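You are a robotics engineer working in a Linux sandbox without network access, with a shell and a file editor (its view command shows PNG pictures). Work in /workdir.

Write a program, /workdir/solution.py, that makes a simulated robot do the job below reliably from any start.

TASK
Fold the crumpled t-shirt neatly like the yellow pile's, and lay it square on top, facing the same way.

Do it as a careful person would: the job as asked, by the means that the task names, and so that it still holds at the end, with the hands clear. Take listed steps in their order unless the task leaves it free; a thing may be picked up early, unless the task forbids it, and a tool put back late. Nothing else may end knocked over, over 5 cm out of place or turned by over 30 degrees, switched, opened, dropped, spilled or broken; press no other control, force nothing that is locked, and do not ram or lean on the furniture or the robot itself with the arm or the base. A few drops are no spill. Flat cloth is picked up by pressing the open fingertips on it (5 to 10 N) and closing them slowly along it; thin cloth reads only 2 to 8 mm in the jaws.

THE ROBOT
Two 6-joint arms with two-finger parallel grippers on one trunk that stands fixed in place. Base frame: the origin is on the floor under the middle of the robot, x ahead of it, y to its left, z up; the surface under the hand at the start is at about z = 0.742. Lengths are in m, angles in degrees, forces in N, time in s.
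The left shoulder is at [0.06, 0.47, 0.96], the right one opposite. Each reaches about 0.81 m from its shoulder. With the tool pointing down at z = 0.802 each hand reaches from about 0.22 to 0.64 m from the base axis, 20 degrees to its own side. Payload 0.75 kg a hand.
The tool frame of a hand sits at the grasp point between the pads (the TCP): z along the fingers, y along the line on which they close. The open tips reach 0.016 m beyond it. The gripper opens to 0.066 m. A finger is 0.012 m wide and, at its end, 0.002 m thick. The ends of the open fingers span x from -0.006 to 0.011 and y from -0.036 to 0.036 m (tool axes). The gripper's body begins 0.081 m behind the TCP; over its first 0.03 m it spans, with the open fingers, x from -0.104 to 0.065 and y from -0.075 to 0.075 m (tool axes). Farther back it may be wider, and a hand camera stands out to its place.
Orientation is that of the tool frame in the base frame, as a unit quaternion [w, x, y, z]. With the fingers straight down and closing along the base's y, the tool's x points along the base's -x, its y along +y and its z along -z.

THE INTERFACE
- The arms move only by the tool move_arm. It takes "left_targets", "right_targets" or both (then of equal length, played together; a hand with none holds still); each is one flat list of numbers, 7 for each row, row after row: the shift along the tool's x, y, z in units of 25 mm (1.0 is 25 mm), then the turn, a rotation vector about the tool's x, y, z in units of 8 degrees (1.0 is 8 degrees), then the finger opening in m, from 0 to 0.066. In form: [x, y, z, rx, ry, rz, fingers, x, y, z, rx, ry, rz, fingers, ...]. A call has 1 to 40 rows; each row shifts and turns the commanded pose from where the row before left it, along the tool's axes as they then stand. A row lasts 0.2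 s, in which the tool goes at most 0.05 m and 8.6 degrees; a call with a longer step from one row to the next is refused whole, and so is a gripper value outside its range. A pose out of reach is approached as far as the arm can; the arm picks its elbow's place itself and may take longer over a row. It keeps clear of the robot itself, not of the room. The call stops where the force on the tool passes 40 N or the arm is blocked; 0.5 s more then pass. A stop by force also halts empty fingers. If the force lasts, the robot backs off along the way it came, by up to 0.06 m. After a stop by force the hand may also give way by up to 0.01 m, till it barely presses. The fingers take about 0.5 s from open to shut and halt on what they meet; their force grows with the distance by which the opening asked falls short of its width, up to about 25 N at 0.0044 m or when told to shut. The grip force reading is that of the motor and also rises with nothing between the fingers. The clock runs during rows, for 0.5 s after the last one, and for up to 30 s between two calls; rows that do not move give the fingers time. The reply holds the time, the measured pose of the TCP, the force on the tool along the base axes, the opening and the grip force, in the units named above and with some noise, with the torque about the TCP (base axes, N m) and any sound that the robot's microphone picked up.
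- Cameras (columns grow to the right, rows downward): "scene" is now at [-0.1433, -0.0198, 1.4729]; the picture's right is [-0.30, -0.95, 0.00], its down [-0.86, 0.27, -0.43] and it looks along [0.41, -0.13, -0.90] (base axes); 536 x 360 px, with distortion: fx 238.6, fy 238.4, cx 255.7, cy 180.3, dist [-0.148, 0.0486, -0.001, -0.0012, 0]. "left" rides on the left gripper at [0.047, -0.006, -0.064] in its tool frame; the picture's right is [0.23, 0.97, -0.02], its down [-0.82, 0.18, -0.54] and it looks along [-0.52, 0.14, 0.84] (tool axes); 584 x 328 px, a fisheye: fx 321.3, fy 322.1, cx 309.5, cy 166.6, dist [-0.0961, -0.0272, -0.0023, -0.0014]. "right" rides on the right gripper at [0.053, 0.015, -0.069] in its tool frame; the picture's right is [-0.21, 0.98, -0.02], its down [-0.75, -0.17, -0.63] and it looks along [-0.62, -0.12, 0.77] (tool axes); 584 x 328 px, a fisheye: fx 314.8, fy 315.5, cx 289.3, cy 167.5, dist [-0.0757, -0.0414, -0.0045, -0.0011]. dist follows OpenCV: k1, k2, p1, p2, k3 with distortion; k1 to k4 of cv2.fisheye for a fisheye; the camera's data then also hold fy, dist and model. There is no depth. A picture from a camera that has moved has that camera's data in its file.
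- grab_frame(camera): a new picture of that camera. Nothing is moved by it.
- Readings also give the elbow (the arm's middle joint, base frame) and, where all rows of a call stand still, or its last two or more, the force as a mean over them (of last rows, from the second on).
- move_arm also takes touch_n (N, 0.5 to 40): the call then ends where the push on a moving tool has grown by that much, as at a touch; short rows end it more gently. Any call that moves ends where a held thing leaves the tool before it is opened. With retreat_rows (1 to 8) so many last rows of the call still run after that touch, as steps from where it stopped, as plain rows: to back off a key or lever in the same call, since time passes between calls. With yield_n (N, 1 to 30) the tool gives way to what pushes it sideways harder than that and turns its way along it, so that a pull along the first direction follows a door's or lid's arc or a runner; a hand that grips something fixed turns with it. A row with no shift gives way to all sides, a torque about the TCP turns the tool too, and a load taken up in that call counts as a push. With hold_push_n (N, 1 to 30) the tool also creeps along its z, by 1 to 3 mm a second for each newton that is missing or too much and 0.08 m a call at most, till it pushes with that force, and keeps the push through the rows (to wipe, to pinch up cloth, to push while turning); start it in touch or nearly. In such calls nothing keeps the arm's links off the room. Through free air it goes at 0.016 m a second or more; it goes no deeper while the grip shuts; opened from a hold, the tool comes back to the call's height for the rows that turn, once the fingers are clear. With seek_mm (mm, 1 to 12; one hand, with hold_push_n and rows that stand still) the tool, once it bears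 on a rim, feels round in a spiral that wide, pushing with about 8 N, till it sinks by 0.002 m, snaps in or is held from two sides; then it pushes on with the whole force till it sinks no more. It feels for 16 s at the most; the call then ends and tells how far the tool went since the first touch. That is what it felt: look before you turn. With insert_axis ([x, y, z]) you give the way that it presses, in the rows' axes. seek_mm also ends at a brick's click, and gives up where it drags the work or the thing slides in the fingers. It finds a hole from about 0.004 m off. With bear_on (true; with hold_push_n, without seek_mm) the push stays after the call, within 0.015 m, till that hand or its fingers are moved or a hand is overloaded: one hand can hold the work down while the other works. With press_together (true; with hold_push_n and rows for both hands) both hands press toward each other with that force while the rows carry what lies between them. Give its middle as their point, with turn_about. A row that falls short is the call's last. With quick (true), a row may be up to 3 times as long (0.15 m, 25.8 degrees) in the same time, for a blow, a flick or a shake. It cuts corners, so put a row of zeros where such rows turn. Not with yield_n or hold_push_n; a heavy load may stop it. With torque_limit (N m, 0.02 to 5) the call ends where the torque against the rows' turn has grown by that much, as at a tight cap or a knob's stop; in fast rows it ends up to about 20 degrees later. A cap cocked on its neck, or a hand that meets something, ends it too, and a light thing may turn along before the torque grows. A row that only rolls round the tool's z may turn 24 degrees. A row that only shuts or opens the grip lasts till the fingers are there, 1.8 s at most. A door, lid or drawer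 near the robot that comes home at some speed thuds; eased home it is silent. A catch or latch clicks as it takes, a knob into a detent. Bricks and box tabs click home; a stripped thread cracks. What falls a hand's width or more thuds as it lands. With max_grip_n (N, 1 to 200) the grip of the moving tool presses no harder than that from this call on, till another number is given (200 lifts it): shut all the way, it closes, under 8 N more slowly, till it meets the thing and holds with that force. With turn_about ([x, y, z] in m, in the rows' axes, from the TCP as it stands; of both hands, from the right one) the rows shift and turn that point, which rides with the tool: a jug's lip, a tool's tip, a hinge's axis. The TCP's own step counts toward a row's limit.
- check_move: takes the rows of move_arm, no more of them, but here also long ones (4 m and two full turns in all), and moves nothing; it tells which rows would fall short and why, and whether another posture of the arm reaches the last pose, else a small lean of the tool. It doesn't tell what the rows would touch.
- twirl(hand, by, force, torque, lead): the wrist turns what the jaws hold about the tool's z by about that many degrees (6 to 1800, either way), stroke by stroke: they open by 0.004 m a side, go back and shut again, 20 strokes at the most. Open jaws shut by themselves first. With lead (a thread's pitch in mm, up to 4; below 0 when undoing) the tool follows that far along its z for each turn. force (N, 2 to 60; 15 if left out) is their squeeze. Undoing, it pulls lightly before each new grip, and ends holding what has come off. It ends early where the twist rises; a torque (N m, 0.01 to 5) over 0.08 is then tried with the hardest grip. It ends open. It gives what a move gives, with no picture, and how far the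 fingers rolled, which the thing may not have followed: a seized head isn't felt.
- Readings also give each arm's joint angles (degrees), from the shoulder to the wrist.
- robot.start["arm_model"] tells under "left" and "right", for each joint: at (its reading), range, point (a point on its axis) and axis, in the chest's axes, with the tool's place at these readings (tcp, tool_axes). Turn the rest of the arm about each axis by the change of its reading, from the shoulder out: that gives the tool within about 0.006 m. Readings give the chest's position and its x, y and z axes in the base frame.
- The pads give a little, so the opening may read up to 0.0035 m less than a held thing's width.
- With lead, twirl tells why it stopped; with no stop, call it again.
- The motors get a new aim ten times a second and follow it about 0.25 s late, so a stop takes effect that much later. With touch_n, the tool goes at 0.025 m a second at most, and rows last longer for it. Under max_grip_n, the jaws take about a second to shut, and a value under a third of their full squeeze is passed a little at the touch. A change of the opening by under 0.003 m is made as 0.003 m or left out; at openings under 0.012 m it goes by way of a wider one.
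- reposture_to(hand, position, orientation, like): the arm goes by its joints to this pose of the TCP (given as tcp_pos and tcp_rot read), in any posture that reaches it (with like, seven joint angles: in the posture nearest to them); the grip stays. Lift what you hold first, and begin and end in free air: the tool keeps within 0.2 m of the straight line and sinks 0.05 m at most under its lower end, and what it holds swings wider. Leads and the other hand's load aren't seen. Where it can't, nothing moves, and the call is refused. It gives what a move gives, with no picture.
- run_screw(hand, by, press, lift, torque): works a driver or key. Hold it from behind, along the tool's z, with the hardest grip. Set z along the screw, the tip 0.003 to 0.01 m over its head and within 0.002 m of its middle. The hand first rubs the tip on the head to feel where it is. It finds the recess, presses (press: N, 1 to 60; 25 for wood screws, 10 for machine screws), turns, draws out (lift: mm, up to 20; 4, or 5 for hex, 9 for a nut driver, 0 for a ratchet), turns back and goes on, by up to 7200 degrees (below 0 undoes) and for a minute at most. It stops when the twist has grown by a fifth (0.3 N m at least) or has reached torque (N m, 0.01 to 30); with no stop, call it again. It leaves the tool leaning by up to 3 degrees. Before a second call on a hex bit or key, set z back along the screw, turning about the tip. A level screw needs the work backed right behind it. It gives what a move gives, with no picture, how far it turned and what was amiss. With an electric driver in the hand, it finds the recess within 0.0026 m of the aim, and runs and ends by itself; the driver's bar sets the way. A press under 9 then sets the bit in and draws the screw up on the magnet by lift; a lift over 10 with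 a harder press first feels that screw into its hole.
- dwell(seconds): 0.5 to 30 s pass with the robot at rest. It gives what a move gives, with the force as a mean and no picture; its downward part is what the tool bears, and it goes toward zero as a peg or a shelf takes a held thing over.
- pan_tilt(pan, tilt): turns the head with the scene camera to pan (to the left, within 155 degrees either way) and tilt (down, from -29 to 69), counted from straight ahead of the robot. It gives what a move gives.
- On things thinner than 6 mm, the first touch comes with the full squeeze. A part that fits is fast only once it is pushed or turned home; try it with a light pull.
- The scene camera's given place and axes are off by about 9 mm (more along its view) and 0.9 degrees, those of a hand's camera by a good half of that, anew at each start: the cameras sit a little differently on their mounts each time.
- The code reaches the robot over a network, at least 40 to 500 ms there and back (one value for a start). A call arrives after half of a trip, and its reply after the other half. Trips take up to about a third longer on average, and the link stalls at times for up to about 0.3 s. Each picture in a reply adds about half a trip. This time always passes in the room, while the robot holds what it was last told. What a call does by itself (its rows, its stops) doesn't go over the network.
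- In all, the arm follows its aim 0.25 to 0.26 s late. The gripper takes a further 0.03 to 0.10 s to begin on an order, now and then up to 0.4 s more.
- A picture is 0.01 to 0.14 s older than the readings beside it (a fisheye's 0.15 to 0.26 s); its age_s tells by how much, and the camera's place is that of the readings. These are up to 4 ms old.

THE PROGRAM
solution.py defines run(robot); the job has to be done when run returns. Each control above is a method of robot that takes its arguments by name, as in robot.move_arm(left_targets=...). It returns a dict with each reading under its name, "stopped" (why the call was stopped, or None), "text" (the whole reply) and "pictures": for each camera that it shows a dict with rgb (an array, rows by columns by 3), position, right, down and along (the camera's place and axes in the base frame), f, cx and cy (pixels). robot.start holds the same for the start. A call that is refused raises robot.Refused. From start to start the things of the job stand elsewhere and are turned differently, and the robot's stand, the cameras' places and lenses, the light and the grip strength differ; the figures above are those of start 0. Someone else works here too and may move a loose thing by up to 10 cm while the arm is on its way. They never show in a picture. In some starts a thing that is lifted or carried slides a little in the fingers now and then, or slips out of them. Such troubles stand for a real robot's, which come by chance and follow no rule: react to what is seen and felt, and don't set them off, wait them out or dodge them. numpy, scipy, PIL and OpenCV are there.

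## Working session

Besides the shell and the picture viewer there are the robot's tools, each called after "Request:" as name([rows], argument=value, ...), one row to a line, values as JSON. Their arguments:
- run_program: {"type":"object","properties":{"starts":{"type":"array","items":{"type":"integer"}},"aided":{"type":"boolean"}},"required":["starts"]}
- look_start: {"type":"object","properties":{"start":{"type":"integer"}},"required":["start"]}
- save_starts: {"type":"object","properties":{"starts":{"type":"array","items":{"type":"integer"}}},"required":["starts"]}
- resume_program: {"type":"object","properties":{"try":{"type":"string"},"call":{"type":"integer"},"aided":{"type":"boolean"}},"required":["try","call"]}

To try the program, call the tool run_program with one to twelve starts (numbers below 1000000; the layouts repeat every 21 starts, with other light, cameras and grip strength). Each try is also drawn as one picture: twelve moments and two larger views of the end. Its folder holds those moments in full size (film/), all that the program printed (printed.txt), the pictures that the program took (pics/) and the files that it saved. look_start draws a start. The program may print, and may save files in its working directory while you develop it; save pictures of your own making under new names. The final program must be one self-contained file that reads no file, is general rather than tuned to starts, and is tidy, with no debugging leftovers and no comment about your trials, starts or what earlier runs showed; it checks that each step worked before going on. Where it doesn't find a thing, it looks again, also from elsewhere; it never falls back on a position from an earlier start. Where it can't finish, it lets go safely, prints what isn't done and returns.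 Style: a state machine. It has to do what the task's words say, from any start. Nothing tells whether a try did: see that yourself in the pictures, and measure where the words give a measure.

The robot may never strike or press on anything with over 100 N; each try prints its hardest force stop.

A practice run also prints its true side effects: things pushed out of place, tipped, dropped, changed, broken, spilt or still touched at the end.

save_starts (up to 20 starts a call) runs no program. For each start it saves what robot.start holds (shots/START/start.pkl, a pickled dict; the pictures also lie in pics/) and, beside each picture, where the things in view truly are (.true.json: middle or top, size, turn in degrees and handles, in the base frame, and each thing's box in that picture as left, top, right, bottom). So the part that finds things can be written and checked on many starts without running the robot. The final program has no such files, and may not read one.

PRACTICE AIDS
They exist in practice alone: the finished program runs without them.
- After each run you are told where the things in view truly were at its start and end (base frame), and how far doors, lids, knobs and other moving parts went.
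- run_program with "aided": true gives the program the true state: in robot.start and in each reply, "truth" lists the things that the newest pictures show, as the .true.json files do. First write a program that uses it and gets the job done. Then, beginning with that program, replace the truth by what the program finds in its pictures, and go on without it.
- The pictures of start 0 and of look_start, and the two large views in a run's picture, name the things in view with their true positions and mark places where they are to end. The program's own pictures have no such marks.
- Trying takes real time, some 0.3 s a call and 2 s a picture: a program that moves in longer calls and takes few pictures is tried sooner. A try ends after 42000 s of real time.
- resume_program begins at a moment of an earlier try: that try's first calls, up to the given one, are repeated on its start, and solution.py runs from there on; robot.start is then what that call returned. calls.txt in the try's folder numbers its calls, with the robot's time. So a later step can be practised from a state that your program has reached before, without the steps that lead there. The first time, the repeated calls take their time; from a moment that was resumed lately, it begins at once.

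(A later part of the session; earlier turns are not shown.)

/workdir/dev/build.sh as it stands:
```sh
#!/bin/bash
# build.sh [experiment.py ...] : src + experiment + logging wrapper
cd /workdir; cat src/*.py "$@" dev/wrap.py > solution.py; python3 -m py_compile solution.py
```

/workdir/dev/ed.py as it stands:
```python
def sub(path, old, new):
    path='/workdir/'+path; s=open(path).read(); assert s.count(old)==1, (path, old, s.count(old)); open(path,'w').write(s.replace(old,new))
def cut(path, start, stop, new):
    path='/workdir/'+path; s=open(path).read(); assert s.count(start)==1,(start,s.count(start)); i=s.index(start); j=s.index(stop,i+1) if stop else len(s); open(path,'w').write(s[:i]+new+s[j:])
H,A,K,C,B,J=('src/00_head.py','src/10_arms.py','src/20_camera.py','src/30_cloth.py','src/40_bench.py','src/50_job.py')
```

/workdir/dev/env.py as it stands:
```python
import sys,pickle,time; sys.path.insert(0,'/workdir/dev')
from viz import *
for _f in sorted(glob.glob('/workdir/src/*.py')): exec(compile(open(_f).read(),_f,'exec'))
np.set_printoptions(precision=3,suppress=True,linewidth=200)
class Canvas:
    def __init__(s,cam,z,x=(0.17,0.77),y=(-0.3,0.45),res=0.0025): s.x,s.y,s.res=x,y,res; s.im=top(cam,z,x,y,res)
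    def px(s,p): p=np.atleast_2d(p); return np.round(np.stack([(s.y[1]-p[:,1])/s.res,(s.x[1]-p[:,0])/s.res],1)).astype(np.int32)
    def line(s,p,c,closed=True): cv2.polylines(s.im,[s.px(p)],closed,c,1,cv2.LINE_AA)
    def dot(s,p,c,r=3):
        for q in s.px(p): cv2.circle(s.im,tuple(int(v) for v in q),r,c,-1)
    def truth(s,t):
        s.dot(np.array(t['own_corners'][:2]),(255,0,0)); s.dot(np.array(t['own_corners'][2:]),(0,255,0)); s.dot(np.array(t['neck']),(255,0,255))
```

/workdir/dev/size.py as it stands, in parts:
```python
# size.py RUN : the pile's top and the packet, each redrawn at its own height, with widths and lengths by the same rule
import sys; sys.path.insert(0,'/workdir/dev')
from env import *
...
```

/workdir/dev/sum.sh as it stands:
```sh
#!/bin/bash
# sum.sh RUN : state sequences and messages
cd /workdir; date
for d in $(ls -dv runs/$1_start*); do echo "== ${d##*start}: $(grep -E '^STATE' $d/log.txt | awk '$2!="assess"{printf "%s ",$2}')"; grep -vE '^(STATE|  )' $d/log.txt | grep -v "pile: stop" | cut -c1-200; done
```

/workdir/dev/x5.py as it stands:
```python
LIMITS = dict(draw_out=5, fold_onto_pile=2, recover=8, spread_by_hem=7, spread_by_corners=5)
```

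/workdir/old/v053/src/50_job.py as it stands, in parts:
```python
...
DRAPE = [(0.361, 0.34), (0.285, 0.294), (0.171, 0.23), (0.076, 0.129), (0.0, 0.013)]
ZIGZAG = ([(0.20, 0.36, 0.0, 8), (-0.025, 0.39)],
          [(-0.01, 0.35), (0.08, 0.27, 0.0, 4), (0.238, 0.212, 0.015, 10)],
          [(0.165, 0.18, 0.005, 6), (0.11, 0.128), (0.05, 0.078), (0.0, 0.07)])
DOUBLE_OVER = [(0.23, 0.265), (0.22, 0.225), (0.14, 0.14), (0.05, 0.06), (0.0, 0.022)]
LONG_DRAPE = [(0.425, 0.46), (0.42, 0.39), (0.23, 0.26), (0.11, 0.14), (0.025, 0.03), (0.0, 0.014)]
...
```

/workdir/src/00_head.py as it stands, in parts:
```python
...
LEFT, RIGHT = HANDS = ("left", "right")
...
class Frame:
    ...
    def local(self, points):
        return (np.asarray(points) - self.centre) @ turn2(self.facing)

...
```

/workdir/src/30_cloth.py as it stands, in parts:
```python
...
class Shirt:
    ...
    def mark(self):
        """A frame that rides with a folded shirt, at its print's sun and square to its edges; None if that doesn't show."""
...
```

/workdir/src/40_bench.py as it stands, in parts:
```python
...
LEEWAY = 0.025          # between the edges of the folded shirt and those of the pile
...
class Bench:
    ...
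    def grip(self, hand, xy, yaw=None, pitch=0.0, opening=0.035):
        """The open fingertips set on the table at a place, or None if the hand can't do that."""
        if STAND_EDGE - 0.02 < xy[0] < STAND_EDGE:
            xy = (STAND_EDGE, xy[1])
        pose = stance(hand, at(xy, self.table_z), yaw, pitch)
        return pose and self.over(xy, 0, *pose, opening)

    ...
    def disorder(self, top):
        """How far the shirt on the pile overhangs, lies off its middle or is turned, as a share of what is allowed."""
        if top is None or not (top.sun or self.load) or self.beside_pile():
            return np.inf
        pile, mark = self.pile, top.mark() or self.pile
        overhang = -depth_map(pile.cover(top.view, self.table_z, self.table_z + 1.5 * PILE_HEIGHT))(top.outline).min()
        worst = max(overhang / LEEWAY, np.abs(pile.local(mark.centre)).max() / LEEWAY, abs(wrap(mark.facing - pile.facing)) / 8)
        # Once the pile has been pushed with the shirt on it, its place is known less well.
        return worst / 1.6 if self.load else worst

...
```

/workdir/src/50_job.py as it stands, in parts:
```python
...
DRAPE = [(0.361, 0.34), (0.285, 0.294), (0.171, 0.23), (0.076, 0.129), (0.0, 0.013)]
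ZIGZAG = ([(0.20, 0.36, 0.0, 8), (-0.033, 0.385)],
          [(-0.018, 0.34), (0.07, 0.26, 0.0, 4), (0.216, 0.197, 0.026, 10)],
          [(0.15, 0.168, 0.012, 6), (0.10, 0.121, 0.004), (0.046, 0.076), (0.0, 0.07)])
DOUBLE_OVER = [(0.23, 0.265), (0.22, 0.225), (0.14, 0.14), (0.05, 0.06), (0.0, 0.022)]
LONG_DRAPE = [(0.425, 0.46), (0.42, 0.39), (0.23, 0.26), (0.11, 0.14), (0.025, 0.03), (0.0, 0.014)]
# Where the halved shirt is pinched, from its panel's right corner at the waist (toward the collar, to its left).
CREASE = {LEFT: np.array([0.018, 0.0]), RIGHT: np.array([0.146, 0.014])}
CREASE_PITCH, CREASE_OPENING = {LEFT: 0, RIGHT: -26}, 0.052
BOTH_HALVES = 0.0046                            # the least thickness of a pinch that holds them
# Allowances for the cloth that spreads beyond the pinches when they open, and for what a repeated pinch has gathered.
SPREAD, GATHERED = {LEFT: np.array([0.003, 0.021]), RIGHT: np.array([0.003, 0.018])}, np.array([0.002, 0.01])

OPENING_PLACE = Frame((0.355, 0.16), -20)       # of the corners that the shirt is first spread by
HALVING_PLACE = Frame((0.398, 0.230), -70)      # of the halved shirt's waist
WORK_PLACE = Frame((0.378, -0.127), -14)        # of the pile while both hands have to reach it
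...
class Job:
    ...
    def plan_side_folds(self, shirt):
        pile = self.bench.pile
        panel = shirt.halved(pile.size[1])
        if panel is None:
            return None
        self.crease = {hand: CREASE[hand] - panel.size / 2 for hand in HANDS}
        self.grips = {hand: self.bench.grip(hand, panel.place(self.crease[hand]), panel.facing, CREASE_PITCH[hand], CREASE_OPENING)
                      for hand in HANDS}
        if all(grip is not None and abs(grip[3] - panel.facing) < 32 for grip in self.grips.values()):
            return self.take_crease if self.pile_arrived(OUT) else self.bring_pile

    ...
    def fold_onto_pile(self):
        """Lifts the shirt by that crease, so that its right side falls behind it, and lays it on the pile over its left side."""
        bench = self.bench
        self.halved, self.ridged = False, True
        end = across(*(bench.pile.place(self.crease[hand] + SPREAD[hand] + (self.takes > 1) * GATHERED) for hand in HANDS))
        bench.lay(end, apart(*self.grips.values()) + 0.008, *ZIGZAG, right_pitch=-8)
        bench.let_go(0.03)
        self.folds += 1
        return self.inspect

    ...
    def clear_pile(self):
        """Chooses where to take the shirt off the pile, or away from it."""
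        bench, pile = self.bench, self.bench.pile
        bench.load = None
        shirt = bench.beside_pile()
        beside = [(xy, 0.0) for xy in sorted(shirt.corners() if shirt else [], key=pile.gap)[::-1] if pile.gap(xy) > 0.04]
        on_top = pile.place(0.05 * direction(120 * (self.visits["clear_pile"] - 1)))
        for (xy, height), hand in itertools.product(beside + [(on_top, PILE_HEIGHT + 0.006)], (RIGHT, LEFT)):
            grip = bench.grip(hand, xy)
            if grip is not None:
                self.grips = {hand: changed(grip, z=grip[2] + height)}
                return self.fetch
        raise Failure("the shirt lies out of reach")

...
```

```bash
cd /workdir; grep -A22 "STATE clear_pile" runs/054_start16/log.txt | cut -c1-220; grep -B14 "fold_in_half: a pinch" runs/054_start{1,2,23}/log.txt | cut -d- -f2- | cut -c1-200
```

```text
STATE clear_pile call 91 wall 1508
STATE fetch call 91 wall 1508
  pinch {'right': array([ 0.42 , -0.152,  0.777, 41.462,  0.   ,  0.035,  0.   ])} () {}
  #92 t=179.2 w=1510 rows=7 {'quick': True} 
       r goal [ 0.42  -0.152  0.879 41.462  0.   ] err [-4. -3. -9.] F [-1.7, -1.8, 0.4] M [-0.02, -0.02, 0.02] w 0.0348 0.1 J [40, 30, 0, 81, 5, 71, -3]
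  #93 t=180.4 w=1510 rows=2  
       r goal [ 0.42  -0.152  0.809 41.462  0.   ] err [-1. -1. -3.] F [-0.8, 0.0, 1.0] M [0.02, 0.04, -0.01] w 0.0348 0.0 J [40, 35, 0, 85, 5, 61, -4]
  #94 t=181.5 w=1516 rows=2  
       r goal [ 0.418 -0.153  0.785 41.462  0.   ] err [-0. -2. -3.] F [0.6, 0.2, 1.4] M [0.03, 0.06, 0.03] w 0.0348 0.0 J [40, 38, 0, 86, 5, 57, -4]
  #95 t=184.2 w=1554 rows=6 {'hold_push_n': 6} 
       r goal [ 0.418 -0.153  0.785 41.462  0.   ] err [ 3. -3. -7.] F [0.4, -0.9, 5.8] M [0.03, -0.01, 0.01] w 0.0 25.9 J [39, 38, 0, 86, 6, 56, -5]
  #96 t=185.3 w=1570 rows=2  
       r goal [ 0.42  -0.152  0.818 41.462  0.   ] err [ -9.  -5. -19.] F [-0.1, 0.2, -0.5] M [0.03, -0.02, -0.01] w 0.0 26.0 J [40, 36, 0, 86, 6, 61, -5]
fetch: a pinch came up empty
STATE recover call 96 wall 1570
  #97 t=186.4 w=1574 rows=1  
       r goal [ 0.42  -0.152  0.818 41.462  0.   ] err [ -9.  -4. -16.] F [-0.7, -0.2, -0.9] M [-0.02, -0.01, -0.06] w 0.0399 0.1 J [40, 36, 0, 85, 6, 62, -5]
  #98 t=187.6 w=1575 rows=2  
       r goal [ 0.424 -0.157  0.887 41.462  0.   ] err [ -8.  -0. -19.] F [0.4, 0.0, -1.8] M [0.01, -0.04, -0.0] w 0.0399 0.0 J [39, 30, 0, 80, 6, 72, -5]
STATE assess call 98 wall 1575
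  #99 t=189.9 w=1576 rows=8 {'quick': True} 
       r goal [ 0.27 -0.6   1.06  0.    0.  ] err [-5.  1. -7.] F [-0.7, -0.3, -0.1] M [0.03, -0.08, -0.02] w 0.0399 0.0 J [-32, -21, 0, 110, 0, 93, -32]
  picture 16 call #100 assess/look
       l goal [   0.476    0.226    0.842 -105.751    0.   ] err [-4. -0. -9.] F [-1.7, 1.0, -0.4] M [0.03, -0.0, -0.03] w 0.035 0.0 J [31, 36, 0, 78, 1, 71, -75]
       r goal [ 0.401 -0.039  0.84  74.249  0.   ] err [-4. -4. -7.] F [-1.8, -2.5, 0.1] M [0.01, 0.02, -0.01] w 0.0353 0.1 J [52, 47, 0, 56, 0, 78, -22]
  #58 t=100.8 w=712 rows=2  
       l goal [   0.476    0.226    0.772 -105.751    0.   ] err [-1. -2. -4.] F [0.6, 0.2, 1.0] M [0.05, 0.0, -0.05] w 0.035 0.1 J [31, 42, 0, 80, 1, 62, -75]
       r goal [ 0.401 -0.039  0.77  74.249  0.   ] err [-1.  0. -1.] F [0.5, 0.8, 0.8] M [-0.0, -0.03, 0.06] w 0.0353 0.0 J [52, 53, 0, 59, 0, 69, -23]
  #59 t=101.9 w=723 rows=2  
       l goal [   0.474    0.229    0.749 -105.751    0.   ] err [-3. -3. -4.] F [1.4, -0.8, 0.0] M [-0.02, 0.0, -0.05] w 0.035 0.1 J [31, 44, 0, 82, 1, 59, -76]
       r goal [ 0.4   -0.041  0.745 74.249  0.   ] err [-1.  1. -1.] F [-0.8, 1.1, 2.9] M [-0.01, 0.04, 0.04] w 0.0353 0.0 J [52, 55, 0, 60, 0, 66, -23]
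  #60 t=104.5 w=755 rows=6 {'hold_push_n': 6} 
       l goal [   0.474    0.229    0.749 -105.751    0.   ] err [-1. -4. -8.] F [0.0, 0.5, 6.9] M [0.02, 0.01, 0.01] w 0.0 22.7 J [31, 44, 0, 82, 1, 58, -76]
       r goal [ 0.4   -0.041  0.745 74.249  0.   ] err [ 4. -0. -2.] F [1.3, 2.1, 9.4] M [0.02, 0.0, 0.01] w 0.0022 33.3 J [51, 55, 0, 60, 0, 65, -23]
  #61 t=105.7 w=775 rows=2  
       l goal [   0.476    0.226    0.781 -105.751    0.   ] err [-10.   4. -22.] F [0.3, -0.6, -0.7] M [-0.03, 0.03, -0.03] w 0.0 22.9 J [31, 43, 0, 81, 1, 64, -76]
       r goal [ 0.401 -0.039  0.783 74.249  0.   ] err [ -6.  -9. -23.] F [1.0, 1.2, -0.6] M [0.05, -0.05, 0.01] w 0.0022 33.1 J [51, 53, 0, 60, 0, 69, -23]
runs/054_start1/log.txt:fold_in_half: a pinch came up empty
-
       l goal [   0.485    0.206    0.84  -107.176    0.   ] err [-6.  6. -8.] F [-1.8, 2.4, 0.4] M [-0.04, -0.05, -0.05] w 0.0348 0.0 J [31, 36, 0, 77, 0, 68, -76]
       r goal [ 0.408 -0.043  0.84  72.824  0.   ] err [-5. -6. -8.] F [-1.7, -2.8, 0.5] M [0.08, -0.02, 0.04] w 0.0348 0.0 J [51, 46, 0, 59, 0, 76, -21]
  #49 t=81.5 w=526 rows=2  
       l goal [   0.485    0.206    0.77  -107.176    0.   ] err [-0.  3. -3.] F [-0.2, -0.4, 0.3] M [0.0, -0.02, -0.01] w 0.0348 0.0 J [31, 43, 0, 78, 0, 59, -76]
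       r goal [ 0.408 -0.043  0.77  72.824  0.   ] err [-1. -2. -6.] F [-0.4, 0.5, 0.0] M [0.04, 0.02, 0.03] w 0.0348 0.2 J [51, 52, 0, 60, 0, 68, -22]
  #50 t=82.7 w=536 rows=2  
       l goal [   0.483    0.205    0.746 -107.176    0.   ] err [ 1.  4. -2.] F [-0.3, 0.9, 2.9] M [0.08, -0.0, 0.0] w 0.0348 0.1 J [31, 45, 0, 79, 0, 56, -76]
       r goal [ 0.408 -0.044  0.749 72.824  0.   ] err [-0. -1. -6.] F [0.2, 0.6, 0.2] M [-0.02, 0.03, 0.03] w 0.0348 0.1 J [51, 54, 0, 61, 0, 65, -22]
  #51 t=85.4 w=571 rows=6 {'hold_push_n': 6} 
       l goal [   0.483    0.205    0.746 -107.176    0.   ] err [ 3.  3. -4.] F [1.2, -0.9, 7.8] M [-0.03, -0.01, -0.04] w 0.0021 33.3 J [31, 46, 0, 79, 0, 55, -76]
       r goal [ 0.408 -0.044  0.749 72.824  0.   ] err [ 3. -1. -9.] F [-0.9, -1.2, 7.3] M [-0.01, -0.05, 0.02] w 0.0 26.1 J [51, 55, 0, 61, 0, 64, -22]
  #52 t=86.6 w=584 rows=2  
       l goal [   0.485    0.206    0.782 -107.176    0.   ] err [ -8.   5. -18.] F [0.9, 1.0, -1.9] M [-0.01, -0.01, -0.01] w 0.002 33.3 J [31, 43, 0, 79, 0, 60, -76]
       r goal [ 0.408 -0.043  0.78  72.824  0.   ] err [ -4.  -7. -22.] F [2.4, 1.0, 0.2] M [0.02, -0.05, -0.01] w 0.0 25.3 J [51, 53, 0, 61, 0, 69, -22]
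runs/054_start2/log.txt:fold_in_half: a pinch came up empty
-
       l goal [   0.477    0.235    0.84  -102.369    0.   ] err [-3.  4. -5.] F [-2.5, 1.2, 0.2] M [-0.04, -0.01, -0.03] w 0.0348 0.1 J [28, 32, 0, 83, 0, 65, -73]
       r goal [ 0.42  -0.028  0.84  77.631  0.   ] err [ -8. -13.  -9.] F [-2.2, -2.0, -1.0] M [0.06, -0.03, 0.04] w 0.0346 0.0 J [51, 49, 0, 53, 0, 80, -26]
  #60 t=100.9 w=809 rows=2  
       l goal [   0.477    0.235    0.77  -102.369    0.   ] err [-0.  2. -1.] F [-0.3, -0.9, 1.0] M [0.04, 0.01, -0.05] w 0.0348 0.1 J [28, 39, 0, 86, 0, 56, -74]
       r goal [ 0.42  -0.028  0.77  77.631  0.   ] err [-3. -7. -4.] F [-0.1, -0.5, 0.4] M [0.01, 0.05, 0.04] w 0.0346 0.0 J [51, 56, 0, 54, 0, 72, -26]
  #61 t=101.9 w=813 rows=2  
       l goal [   0.475    0.234    0.743 -102.369    0.   ] err [2. 3. 1.] F [0.4, -0.9, 1.9] M [0.08, 0.03, -0.01] w 0.0348 0.0 J [28, 42, 0, 86, 0, 52, -74]
       r goal [ 0.421 -0.022  0.747 77.631  0.   ] err [ -3. -10.  -6.] F [-1.8, -3.2, 3.3] M [0.0, 0.05, 0.03] w 0.0346 0.0 J [51, 60, 0, 51, 0, 71, -26]
  #62 t=104.5 w=841 rows=6 {'hold_push_n': 6} 
       l goal [   0.475    0.234    0.743 -102.369    0.   ] err [ 2.  2. -1.] F [-0.7, 1.0, 5.8] M [-0.07, 0.04, -0.05] w 0.0021 32.9 J [28, 42, 0, 86, 0, 52, -74]
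       r goal [ 0.421 -0.022  0.747 77.631  0.   ] err [ 0. -7. -7.] F [-2.4, -3.8, 6.8] M [0.03, -0.03, 0.0] w 0.0 22.1 J [51, 60, 0, 50, 0, 71, -26]
  #63 t=105.4 w=852 rows=2  
       l goal [   0.477    0.235    0.782 -102.369    0.   ] err [ -6.   4. -16.] F [0.9, -0.1, -0.7] M [-0.03, 0.01, -0.02] w 0.0021 32.8 J [28, 39, 0, 86, 0, 56, -74]
       r goal [ 0.42  -0.028  0.78  77.631  0.   ] err [ -3.  -5. -21.] F [2.2, 1.3, -0.6] M [0.06, -0.02, 0.03] w 0.0 23.4 J [51, 58, 0, 51, 0, 73, -27]
runs/054_start23/log.txt:fold_in_half: a pinch came up empty
```

```bash
cd /workdir
cat > /tmp/e.py <<'E'
import sys; sys.path.insert(0,'/workdir/dev')
from ed import *
cut(J,'ZIGZAG = (','DOUBLE_OVER = ','''ZIGZAG = ([(0.20, 0.36, 0.0, 8), (-0.025, 0.39)],
          [(-0.01, 0.345), (0.08, 0.265, 0.0, 4), (0.226, 0.205, 0.024, 10)],
          [(0.156, 0.174, 0.011, 6), (0.104, 0.124, 0.003), (0.048, 0.077), (0.0, 0.07)])
''')
sub(J,'np.array([0.018, 0.0]), RIGHT: np.array([0.146, 0.014])','np.array([0.018, -0.001]), RIGHT: np.array([0.146, 0.011])')
cut(J,'# Allowances for the cloth','\nOPENING_PLACE','''GATHERED = np.array([0.0, 0.008])               # how much farther in a second pinch is set
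SPREAD = {LEFT: np.array([0.003, 0.02]), RIGHT: np.array([0.003, 0.016])}   # of the cloth beyond the pinches as they open
''')
sub(J,' + SPREAD[hand] + (self.takes > 1) * GATHERED)',' + SPREAD[hand])')
sub(J,'CREASE[hand] - panel.size / 2 for','CREASE[hand] + min(self.takes, 1) * GATHERED - panel.size / 2 for')
sub(J,'''            grip = bench.grip(hand, xy)
            if grip is not None:
                self.grips = {hand: changed''','''            grip = bench.grip(hand, xy, opening=CREASE_OPENING)
            if grip is not None:
                self.grips = {hand: changed''')
sub(B,'np.abs(pile.local(mark.centre)).max() / LEEWAY','np.abs(pile.local(mark.centre)).max() / 0.032')
E
python3 /tmp/e.py; dev/build.sh dev/x5.py
```

```text
(no output)
```

Request:
run_program(starts=[2,23,1,0,21,6,7,9,12,13,15,20], aided=true)

```text
start 2: the program ran to its end; ended at 215 s after 116 calls; force stops 0; side effects: none; picture: runs/055_start2/film.png
truly, at the start (base frame, m): yellow souvenir t-shirt middle [0.459, -0.115, 0.768], its own corners (two of the hem, then the upper outer ends) [[0.394, -0.113, 0.741], [0.443, -0.19, 0.741], [0.479, -0.209, 0.741], [0.396, -0.045, 0.741]], the middle of its top edge [0.561, -0.11, 0.741], 20% lying open; folded yellow t-shirt middle [0.445, -0.505, 0.771], turned -88.0 degrees; folded yellow t-shirt middle [0.458, -0.496, 0.75], turned -90.0 degrees
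truly, at the end (base frame, m): yellow souvenir t-shirt middle [0.419, -0.514, 0.792], its own corners (two of the hem, then the upper outer ends) [[0.489, -0.494, 0.784], [0.479, -0.545, 0.788], [0.425, -0.492, 0.79], [0.459, -0.533, 0.782]], the middle of its top edge [0.544, -0.501, 0.784], 32% lying open; folded yellow t-shirt middle [0.444, -0.513, 0.771], turned -88.0 degrees; folded yellow t-shirt middle [0.456, -0.502, 0.75], turned -88.0 degrees

start 23: the program ran to its end; ended at 187 s after 112 calls; force stops 0; side effects: none; picture: runs/055_start23/film.png
truly, at the start (base frame, m): yellow souvenir t-shirt middle [0.459, -0.115, 0.768], its own corners (two of the hem, then the upper outer ends) [[0.394, -0.113, 0.741], [0.443, -0.19, 0.741], [0.479, -0.209, 0.741], [0.396, -0.045, 0.741]], the middle of its top edge [0.561, -0.11, 0.741], 20% lying open; folded yellow t-shirt middle [0.445, -0.505, 0.771], turned -88.0 degrees; folded yellow t-shirt middle [0.458, -0.496, 0.75], turned -90.0 degrees
truly, at the end (base frame, m): yellow souvenir t-shirt middle [0.405, -0.505, 0.791], its own corners (two of the hem, then the upper outer ends) [[0.441, -0.511, 0.787], [0.468, -0.532, 0.791], [0.421, -0.462, 0.791], [0.443, -0.536, 0.782]], the middle of its top edge [0.539, -0.497, 0.783], 31% lying open; folded yellow t-shirt middle [0.446, -0.504, 0.771], turned -89.0 degrees; folded yellow t-shirt middle [0.456, -0.5, 0.75], turned -89.0 degrees

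start 1: the program ran to its end; ended at 376 s after 194 calls; force stops 0; side effects: none; picture: runs/055_start1/film.png
truly, at the start (base frame, m): yellow souvenir t-shirt middle [0.494, 0.022, 0.767], its own corners (two of the hem, then the upper outer ends) [[0.432, 0.045, 0.741], [0.454, -0.044, 0.741], [0.482, -0.074, 0.74], [0.456, 0.108, 0.74]], the middle of its top edge [0.592, -0.006, 0.741], 20% lying open; folded yellow t-shirt middle [0.505, -0.301, 0.77], turned -95.0 degrees; folded yellow t-shirt middle [0.515, -0.304, 0.749], turned -98.0 degrees
truly, at the end (base frame, m): yellow souvenir t-shirt middle [0.447, 0.146, 0.747], its own corners (two of the hem, then the upper outer ends) [[0.278, -0.066, 0.748], [0.531, 0.08, 0.756], [0.434, 0.357, 0.775], [0.584, -0.02, 0.74]], the middle of its top edge [0.578, 0.237, 0.744], 61% lying open

start 0: the program ran to its end; ended at 222 s after 115 calls; force stops 0; side effects: none; picture: runs/055_start0/film.png
truly, at the start (base frame, m): yellow souvenir t-shirt middle [0.412, 0.068, 0.77], its own corners (two of the hem, then the upper outer ends) [[0.347, 0.073, 0.744], [0.392, -0.007, 0.744], [0.427, -0.027, 0.743], [0.352, 0.14, 0.743]], the middle of its top edge [0.514, 0.068, 0.744], 20% lying open; folded yellow t-shirt middle [0.323, -0.268, 0.773], turned -83.0 degrees; folded yellow t-shirt middle [0.335, -0.26, 0.752], turned -86.0 degrees
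truly, at the end (base frame, m): yellow souvenir t-shirt middle [0.323, -0.271, 0.795], its own corners (two of the hem, then the upper outer ends) [[0.393, -0.258, 0.788], [0.387, -0.297, 0.797], [0.38, -0.233, 0.793], [0.337, -0.315, 0.785]], the middle of its top edge [0.446, -0.255, 0.785], 29% lying open; folded yellow t-shirt middle [0.338, -0.271, 0.773], turned -90.0 degrees

start 21: the program ran to its end; ended at 173 s after 95 calls; force stops 0; side effects: none; picture: runs/055_start21/film.png
truly, at the start (base frame, m): yellow souvenir t-shirt middle [0.412, 0.068, 0.77], its own corners (two of the hem, then the upper outer ends) [[0.347, 0.073, 0.744], [0.392, -0.007, 0.744], [0.427, -0.027, 0.743], [0.352, 0.14, 0.743]], the middle of its top edge [0.514, 0.068, 0.744], 20% lying open; folded yellow t-shirt middle [0.323, -0.268, 0.773], turned -83.0 degrees; folded yellow t-shirt middle [0.335, -0.26, 0.752], turned -86.0 degrees
truly, at the end (base frame, m): yellow souvenir t-shirt middle [0.318, -0.269, 0.794], its own corners (two of the hem, then the upper outer ends) [[0.386, -0.246, 0.788], [0.375, -0.298, 0.798], [0.34, -0.232, 0.793], [0.348, -0.312, 0.785]], the middle of its top edge [0.442, -0.261, 0.785], 29% lying open; folded yellow t-shirt middle [0.341, -0.27, 0.773], turned -90.0 degrees

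start 6: the program ran to its end; ended at 234 s after 120 calls; force stops 0; side effects: none; picture: runs/055_start6/film.png
truly, at the start (base frame, m): yellow souvenir t-shirt middle [0.434, -0.015, 0.775], its own corners (two of the hem, then the upper outer ends) [[0.369, -0.023, 0.749], [0.429, -0.093, 0.749], [0.468, -0.106, 0.748], [0.362, 0.044, 0.748]], the middle of its top edge [0.534, 0.004, 0.749], 21% lying open; folded yellow t-shirt middle [0.321, -0.427, 0.778], turned -109.0 degrees; folded yellow t-shirt middle [0.33, -0.426, 0.757], turned -111.0 degrees
truly, at the end (base frame, m): yellow souvenir t-shirt middle [0.322, -0.419, 0.801], its own corners (two of the hem, then the upper outer ends) [[0.407, -0.426, 0.79], [0.38, -0.456, 0.803], [0.351, -0.408, 0.797], [0.329, -0.473, 0.792]], the middle of its top edge [0.437, -0.441, 0.79], 29% lying open; folded yellow t-shirt middle [0.331, -0.427, 0.778], turned -107.0 degrees; folded yellow t-shirt middle [0.339, -0.434, 0.757], turned -106.0 degrees

start 7: the program ran to its end; ended at 190 s after 107 calls; force stops 0; side effects: none; picture: runs/055_start7/film.png
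truly, at the start (base frame, m): yellow souvenir t-shirt middle [0.469, 0.124, 0.776], its own corners (two of the hem, then the upper outer ends) [[0.408, 0.147, 0.749], [0.429, 0.057, 0.749], [0.457, 0.028, 0.749], [0.432, 0.209, 0.749]], the middle of its top edge [0.567, 0.095, 0.749], 20% lying open
truly, at the end (base frame, m): yellow souvenir t-shirt middle [0.518, -0.3, 0.802], its own corners (two of the hem, then the upper outer ends) [[0.583, -0.273, 0.799], [0.604, -0.318, 0.802], [0.53, -0.258, 0.804], [0.562, -0.312, 0.79]], the middle of its top edge [0.633, -0.272, 0.791], 29% lying open

start 9: the program ran to its end; ended at 159 s after 95 calls; force stops 0; side effects: none; picture: runs/055_start9/film.png
truly, at the start (base frame, m): yellow souvenir t-shirt middle [0.448, -0.033, 0.768], its own corners (two of the hem, then the upper outer ends) [[0.389, -0.004, 0.742], [0.402, -0.095, 0.742], [0.427, -0.127, 0.741], [0.419, 0.056, 0.741]], the middle of its top edge [0.543, -0.071, 0.742], 20% lying open; folded yellow t-shirt middle [0.392, -0.302, 0.771], turned -80.0 degrees; folded yellow t-shirt middle [0.403, -0.293, 0.75], turned -83.0 degrees
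truly, at the end (base frame, m): yellow souvenir t-shirt middle [0.36, -0.302, 0.792], its own corners (two of the hem, then the upper outer ends) [[0.44, -0.245, 0.783], [0.429, -0.288, 0.784], [0.376, -0.26, 0.792], [0.394, -0.322, 0.782]], the middle of its top edge [0.473, -0.285, 0.783], 28% lying open; folded yellow t-shirt middle [0.38, -0.304, 0.771], turned -78.0 degrees; folded yellow t-shirt middle [0.386, -0.291, 0.75], turned -78.0 degrees

start 12: the program ran to its end; ended at 203 s after 107 calls; force stops 0; side effects: none; picture: runs/055_start12/film.png
truly, at the start (base frame, m): yellow souvenir t-shirt middle [0.426, -0.182, 0.767], its own corners (two of the hem, then the upper outer ends) [[0.369, -0.15, 0.741], [0.377, -0.242, 0.741], [0.4, -0.275, 0.74], [0.402, -0.092, 0.74]], the middle of its top edge [0.518, -0.225, 0.741], 20% lying open; folded yellow t-shirt middle [0.4, -0.508, 0.771], turned -92.0 degrees; folded yellow t-shirt middle [0.412, -0.503, 0.749], turned -94.0 degrees
truly, at the end (base frame, m): yellow souvenir t-shirt middle [0.383, -0.5, 0.791], its own corners (two of the hem, then the upper outer ends) [[0.476, -0.451, 0.783], [0.454, -0.521, 0.785], [0.398, -0.458, 0.794], [0.428, -0.521, 0.782]], the middle of its top edge [0.499, -0.514, 0.783], 30% lying open; folded yellow t-shirt middle [0.396, -0.507, 0.771], turned -90.0 degrees; folded yellow t-shirt middle [0.409, -0.495, 0.749], turned -88.0 degrees

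start 13: the program ran to its end; ended at 175 s after 101 calls; force stops 0; side effects: none; picture: runs/055_start13/film.png
truly, at the start (base frame, m): yellow souvenir t-shirt middle [0.305, 0.049, 0.759], its own corners (two of the hem, then the upper outer ends) [[0.244, 0.071, 0.733], [0.266, -0.018, 0.733], [0.295, -0.047, 0.733], [0.267, 0.134, 0.733]], the middle of its top edge [0.404, 0.022, 0.733], 20% lying open; folded yellow t-shirt middle [0.463, -0.258, 0.763], turned -100.0 degrees; folded yellow t-shirt middle [0.473, -0.259, 0.741], turned -102.0 degrees
truly, at the end (base frame, m): yellow souvenir t-shirt middle [0.453, -0.242, 0.786], its own corners (two of the hem, then the upper outer ends) [[0.542, -0.244, 0.775], [0.54, -0.26, 0.776], [0.482, -0.208, 0.782], [0.461, -0.266, 0.774]], the middle of its top edge [0.562, -0.25, 0.784], 27% lying open

start 15: the program ran to its end; ended at 173 s after 101 calls; force stops 0; side effects: none; picture: runs/055_start15/film.png
truly, at the start (base frame, m): yellow souvenir t-shirt middle [0.442, 0.008, 0.761], its own corners (two of the hem, then the upper outer ends) [[0.378, 0.022, 0.734], [0.412, -0.063, 0.734], [0.444, -0.089, 0.734], [0.393, 0.087, 0.734]], the middle of its top edge [0.543, -0.007, 0.734], 20% lying open; folded yellow t-shirt middle [0.329, -0.289, 0.764], turned -71.0 degrees; folded yellow t-shirt middle [0.338, -0.28, 0.743], turned -74.0 degrees
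truly, at the end (base frame, m): yellow souvenir t-shirt middle [0.348, -0.284, 0.787], its own corners (two of the hem, then the upper outer ends) [[0.435, -0.276, 0.777], [0.413, -0.296, 0.79], [0.335, -0.248, 0.784], [0.414, -0.324, 0.775]], the middle of its top edge [0.452, -0.246, 0.776], 26% lying open; folded yellow t-shirt middle [0.355, -0.282, 0.764], turned -76.0 degrees

start 20: the program ran to its end; ended at 180 s after 101 calls; force stops 0; side effects: none; picture: runs/055_start20/film.png
truly, at the start (base frame, m): yellow souvenir t-shirt middle [0.39, -0.095, 0.766], its own corners (two of the hem, then the upper outer ends) [[0.34, -0.052, 0.74], [0.329, -0.143, 0.74], [0.345, -0.181, 0.739], [0.385, -0.002, 0.739]], the middle of its top edge [0.471, -0.156, 0.74], 20% lying open; folded yellow t-shirt middle [0.42, -0.518, 0.769], turned -60.0 degrees; folded yellow t-shirt middle [0.426, -0.513, 0.748], turned -63.0 degrees
truly, at the end (base frame, m): yellow souvenir t-shirt middle [0.421, -0.505, 0.792], its own corners (two of the hem, then the upper outer ends) [[0.493, -0.441, 0.781], [0.5, -0.47, 0.783], [0.415, -0.468, 0.789], [0.457, -0.511, 0.78]], the middle of its top edge [0.522, -0.456, 0.792], 28% lying open; folded yellow t-shirt middle [0.427, -0.507, 0.769], turned -60.0 degrees; folded yellow t-shirt middle [0.434, -0.507, 0.748], turned -61.0 degrees
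```

```bash
cd /workdir; cat > dev/brief.sh <<'E'
cd /workdir; dev/sum.sh $1 | grep -vE "^(PUSH|HALVED|The shirt)" | sed 's/survey feel_table//; s/bring_pile/b/g; s/return_pile/r/g; s/np.float64//; s/array//'; python3 dev/size.py $1
E
chmod +x dev/brief.sh; dev/brief.sh 055
```

```text
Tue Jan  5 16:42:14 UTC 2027
== 0:  spread_by_corners spread_by_hem spread_by_hem fold_in_half recover fold_in_half b b take_crease fold_onto_pile inspect smooth inspect r r inspect 
fold_in_half: a pinch came up empty
DISORDER 0.24 (([0.008, 0.001]), -1) ((0.041), [[-106, -88], [99, -97], [119, 66], [-122, 73]])
DISORDER 0.24 (([0.008, 0.001]), -1) ((0.041), [[-108, -92], [100, -97], [98, 87], [-123, 73]])
DISORDER 0.17 (([0.009, 0.001]), -2) ((0.04), [[-120, 79], [-109, -87], [99, -96], [101, 88]])
== 1:  spread_by_corners spread_by_hem recover spread_by_hem recover draw_out stretch spread_by_corners draw_out stretch spread_by_corners draw_out stretch spread_by_corners draw_out stretch spread_by_corners draw_out stretch spread_by_corners 
spread_by_hem: a pinch came up empty
spread_by_hem: a pinch came up empty
Not done: the shirt does not lie folded on the pile (dev limit spread_by_corners).
== 2:  spread_by_corners spread_by_hem fold_in_half b b b take_crease recover take_crease fold_onto_pile inspect smooth inspect r r r inspect 
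take_crease: a pinch took the upper half only
DISORDER 0.51 (([0.001, 0.003]), 4) ((0.036), [[-114, -107], [93, -93], [82, 103], [-125, 81]])
DISORDER 0.75 (([-0.002, -0.001]), 4) ((0.033), [[-119, -112], [93, -97], [81, 100], [-125, 79]])
DISORDER 0.53 (([-0.002, -0.001]), 4) ((0.032), [[-139, 86], [-126, -103], [86, -82], [70, 110]])
== 6:  spread_by_corners spread_by_corners spread_by_hem fold_in_half b b b take_crease fold_onto_pile inspect smooth inspect r r r inspect 
DISORDER 0.4 (([0.006, 0.013]), 0) ((0.038), [[-105, -72], [99, -90], [92, 102], [-108, 92]])
DISORDER 0.39 (([0.005, 0.012]), 1) ((0.037), [[-105, -79], [101, -85], [92, 103], [-108, 93]])
DISORDER 0.24 (([0.005, 0.012]), 1) ((0.037), [[-110, -71], [97, -81], [90, 106], [-110, 99]])
== 7:  spread_by_corners spread_by_hem fold_in_half b b take_crease fold_onto_pile inspect smooth inspect r r r r inspect 
DISORDER 0.35 (([0.011, 0.002]), 1) ((0.04), [[-115, -73], [96, -90], [96, 101], [-117, 86]])
DISORDER 0.3 (([ 0.01 , -0.002]), 1) ((0.04), [[-117, -84], [96, -91], [97, 100], [-117, 84]])
DISORDER 0.19 (([ 0.01 , -0.002]), 1) ((0.042), [[-116, 83], [-115, -81], [99, -88], [96, 104]])
== 9:  spread_by_corners spread_by_hem fold_in_half b b take_crease fold_onto_pile inspect smooth inspect r r inspect 
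DISORDER 0.45 (([-0.001,  0.002]), 1) ((0.031), [[-120, -72], [95, -86], [77, 104], [-117, 95]])
DISORDER 0.37 (([-0.001, -0.   ]), 0) ((0.028), [[-119, -77], [94, -91], [78, 102], [-116, 95]])
DISORDER 0.01 (([-0.001, -0.   ]), 0) ((0.03), [[-115, 98], [-120, -73], [92, -90], [78, 102]])
== 12:  spread_by_corners spread_by_hem fold_in_half b b b take_crease fold_onto_pile inspect smooth inspect r r r inspect 
DISORDER 0.45 (([-0.001, -0.001]), 1) ((0.036), [[-113, -82], [102, -85], [90, 106], [-107, 94]])
DISORDER 0.45 (([-0.002, -0.002]), 2) ((0.032), [[-110, -93], [101, -85], [90, 106], [-107, 94]])
DISORDER 0.15 (([-0.002, -0.002]), 2) ((0.032), [[-109, 91], [-114, -94], [98, -91], [89, 102]])
== 13:  spread_by_corners spread_by_hem fold_in_half b b take_crease fold_onto_pile inspect smooth inspect r r r inspect 
DISORDER 0.35 (([0.002, 0.005]), 1) ((0.037), [[-108, -77], [86, -76], [94, 92], [-114, 89]])
DISORDER 0.35 (([0.001, 0.005]), 0) ((0.037), [[-107, -85], [89, -76], [93, 92], [-114, 89]])
DISORDER 0.12 (([0.002, 0.006]), 0) ((0.037), [[-109, -81], [88, -78], [99, 89], [-107, 94]])
== 15:  spread_by_corners spread_by_hem fold_in_half b b b take_crease fold_onto_pile inspect smooth inspect r r inspect 
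DISORDER 0.4 (([0.013, 0.012]), 0) ((0.042), [[-99, -75], [87, -79], [106, 98], [-105, 68]])
DISORDER 0.38 (([0.012, 0.012]), 1) ((0.033), [[-91, -94], [86, -78], [106, 98], [-105, 68]])
DISORDER 0.23 (([0.012, 0.012]), 1) ((0.033), [[-105, 71], [-94, -90], [86, -78], [106, 98]])
== 20:  spread_by_corners spread_by_hem fold_in_half b b take_crease fold_onto_pile inspect smooth inspect r r r inspect 
DISORDER 0.26 (([ 0.008, -0.007]), -1) ((0.036), [[-109, -77], [86, -91], [111, 87], [-99, 85]])
DISORDER 0.26 (([ 0.008, -0.007]), -1) ((0.037), [[-110, -83], [89, -92], [111, 86], [-99, 84]])
DISORDER 0.15 (([ 0.007, -0.007]), 0) ((0.037), [[-100, 83], [-107, -82], [93, -85], [110, 92]])
== 21:  spread_by_corners spread_by_hem fold_in_half b b take_crease fold_onto_pile inspect smooth inspect r r inspect 
DISORDER 0.37 (([0.002, 0.   ]), 3) ((0.036), [[-120, -82], [99, -86], [82, 100], [-123, 81]])
DISORDER 0.49 (([-0.   ,  0.001]), 4) ((0.036), [[-118, -92], [98, -85], [82, 100], [-123, 82]])
DISORDER 0.31 (([-0.   ,  0.001]), 4) ((0.036), [[-125, 85], [-120, -88], [97, -83], [78, 102]])
== 23:  spread_by_corners spread_by_hem fold_in_half recover fold_in_half b b b take_crease fold_onto_pile inspect r r r inspect 
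fold_in_half: a pinch came up empty
DISORDER 0.82 (([-0.002, -0.008]), 7) ((0.038), [[-149, 66], [-129, -103], [108, -56], [74, 90]])
DISORDER 0.72 (([-0.002, -0.008]), 6) ((0.036), [[-155, 78], [-138, -91], [101, -44], [67, 100]])
055_start0   fit 189 | L   90 R  -93 W  183 far  106 near -122 | L   91 R  -99 W  190 far  114 near -133 | L   91 R -100 W  191 far  114 near -133
055_start2   fit 186 | L   88 R  -92 W  180 far  107 near -119 | L  107 R -107 W  214 far  108 near -132 | L  106 R -118 W  224 far  107 near -133
055_start6   fit 188 | L   90 R  -94 W  184 far  107 near -119 | L  105 R  -94 W  199 far  116 near -131 | L  106 R  -92 W  198 far  119 near -131
055_start7   fit 185 | L   90 R  -90 W  180 far  106 near -119 | L  102 R  -89 W  191 far  117 near -131 | L  101 R  -95 W  196 far  115 near -131
055_start9   fit 186 | L   90 R  -91 W  181 far  107 near -120 | L  107 R  -89 W  196 far  104 near -132 | L  106 R  -94 W  200 far  104 near -132
055_start12  fit 184 | L   89 R  -91 W  180 far  108 near -118 | L  109 R  -92 W  201 far  110 near -131 | L  108 R  -99 W  207 far  106 near -130
055_start13  fit 185 | L   89 R  -91 W  180 far  107 near -122 | L  104 R  -89 W  193 far  115 near -134 | L  104 R  -92 W  196 far  109 near -134
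055_start15  fit 186 | L   92 R  -91 W  183 far  109 near -122 | L   95 R  -89 W  184 far  114 near -133 | L   95 R  -99 W  194 far  114 near -133
055_start20  fit 184 | L   89 R  -91 W  180 far  108 near -121 | L  100 R  -92 W  192 far  117 near -132 | L  100 R  -96 W  196 far  116 near -132
055_start21  fit 190 | L   89 R  -94 W  183 far  107 near -121 | L  100 R  -95 W  195 far  109 near -136 | L  100 R -100 W  200 far  110 near -136
055_start23  fit 186 | L   88 R  -93 W  181 far  108 near -121 | L   99 R -112 W  211 far  102 near -160 | L   99 R -112 W  211 far  102 near -160
```

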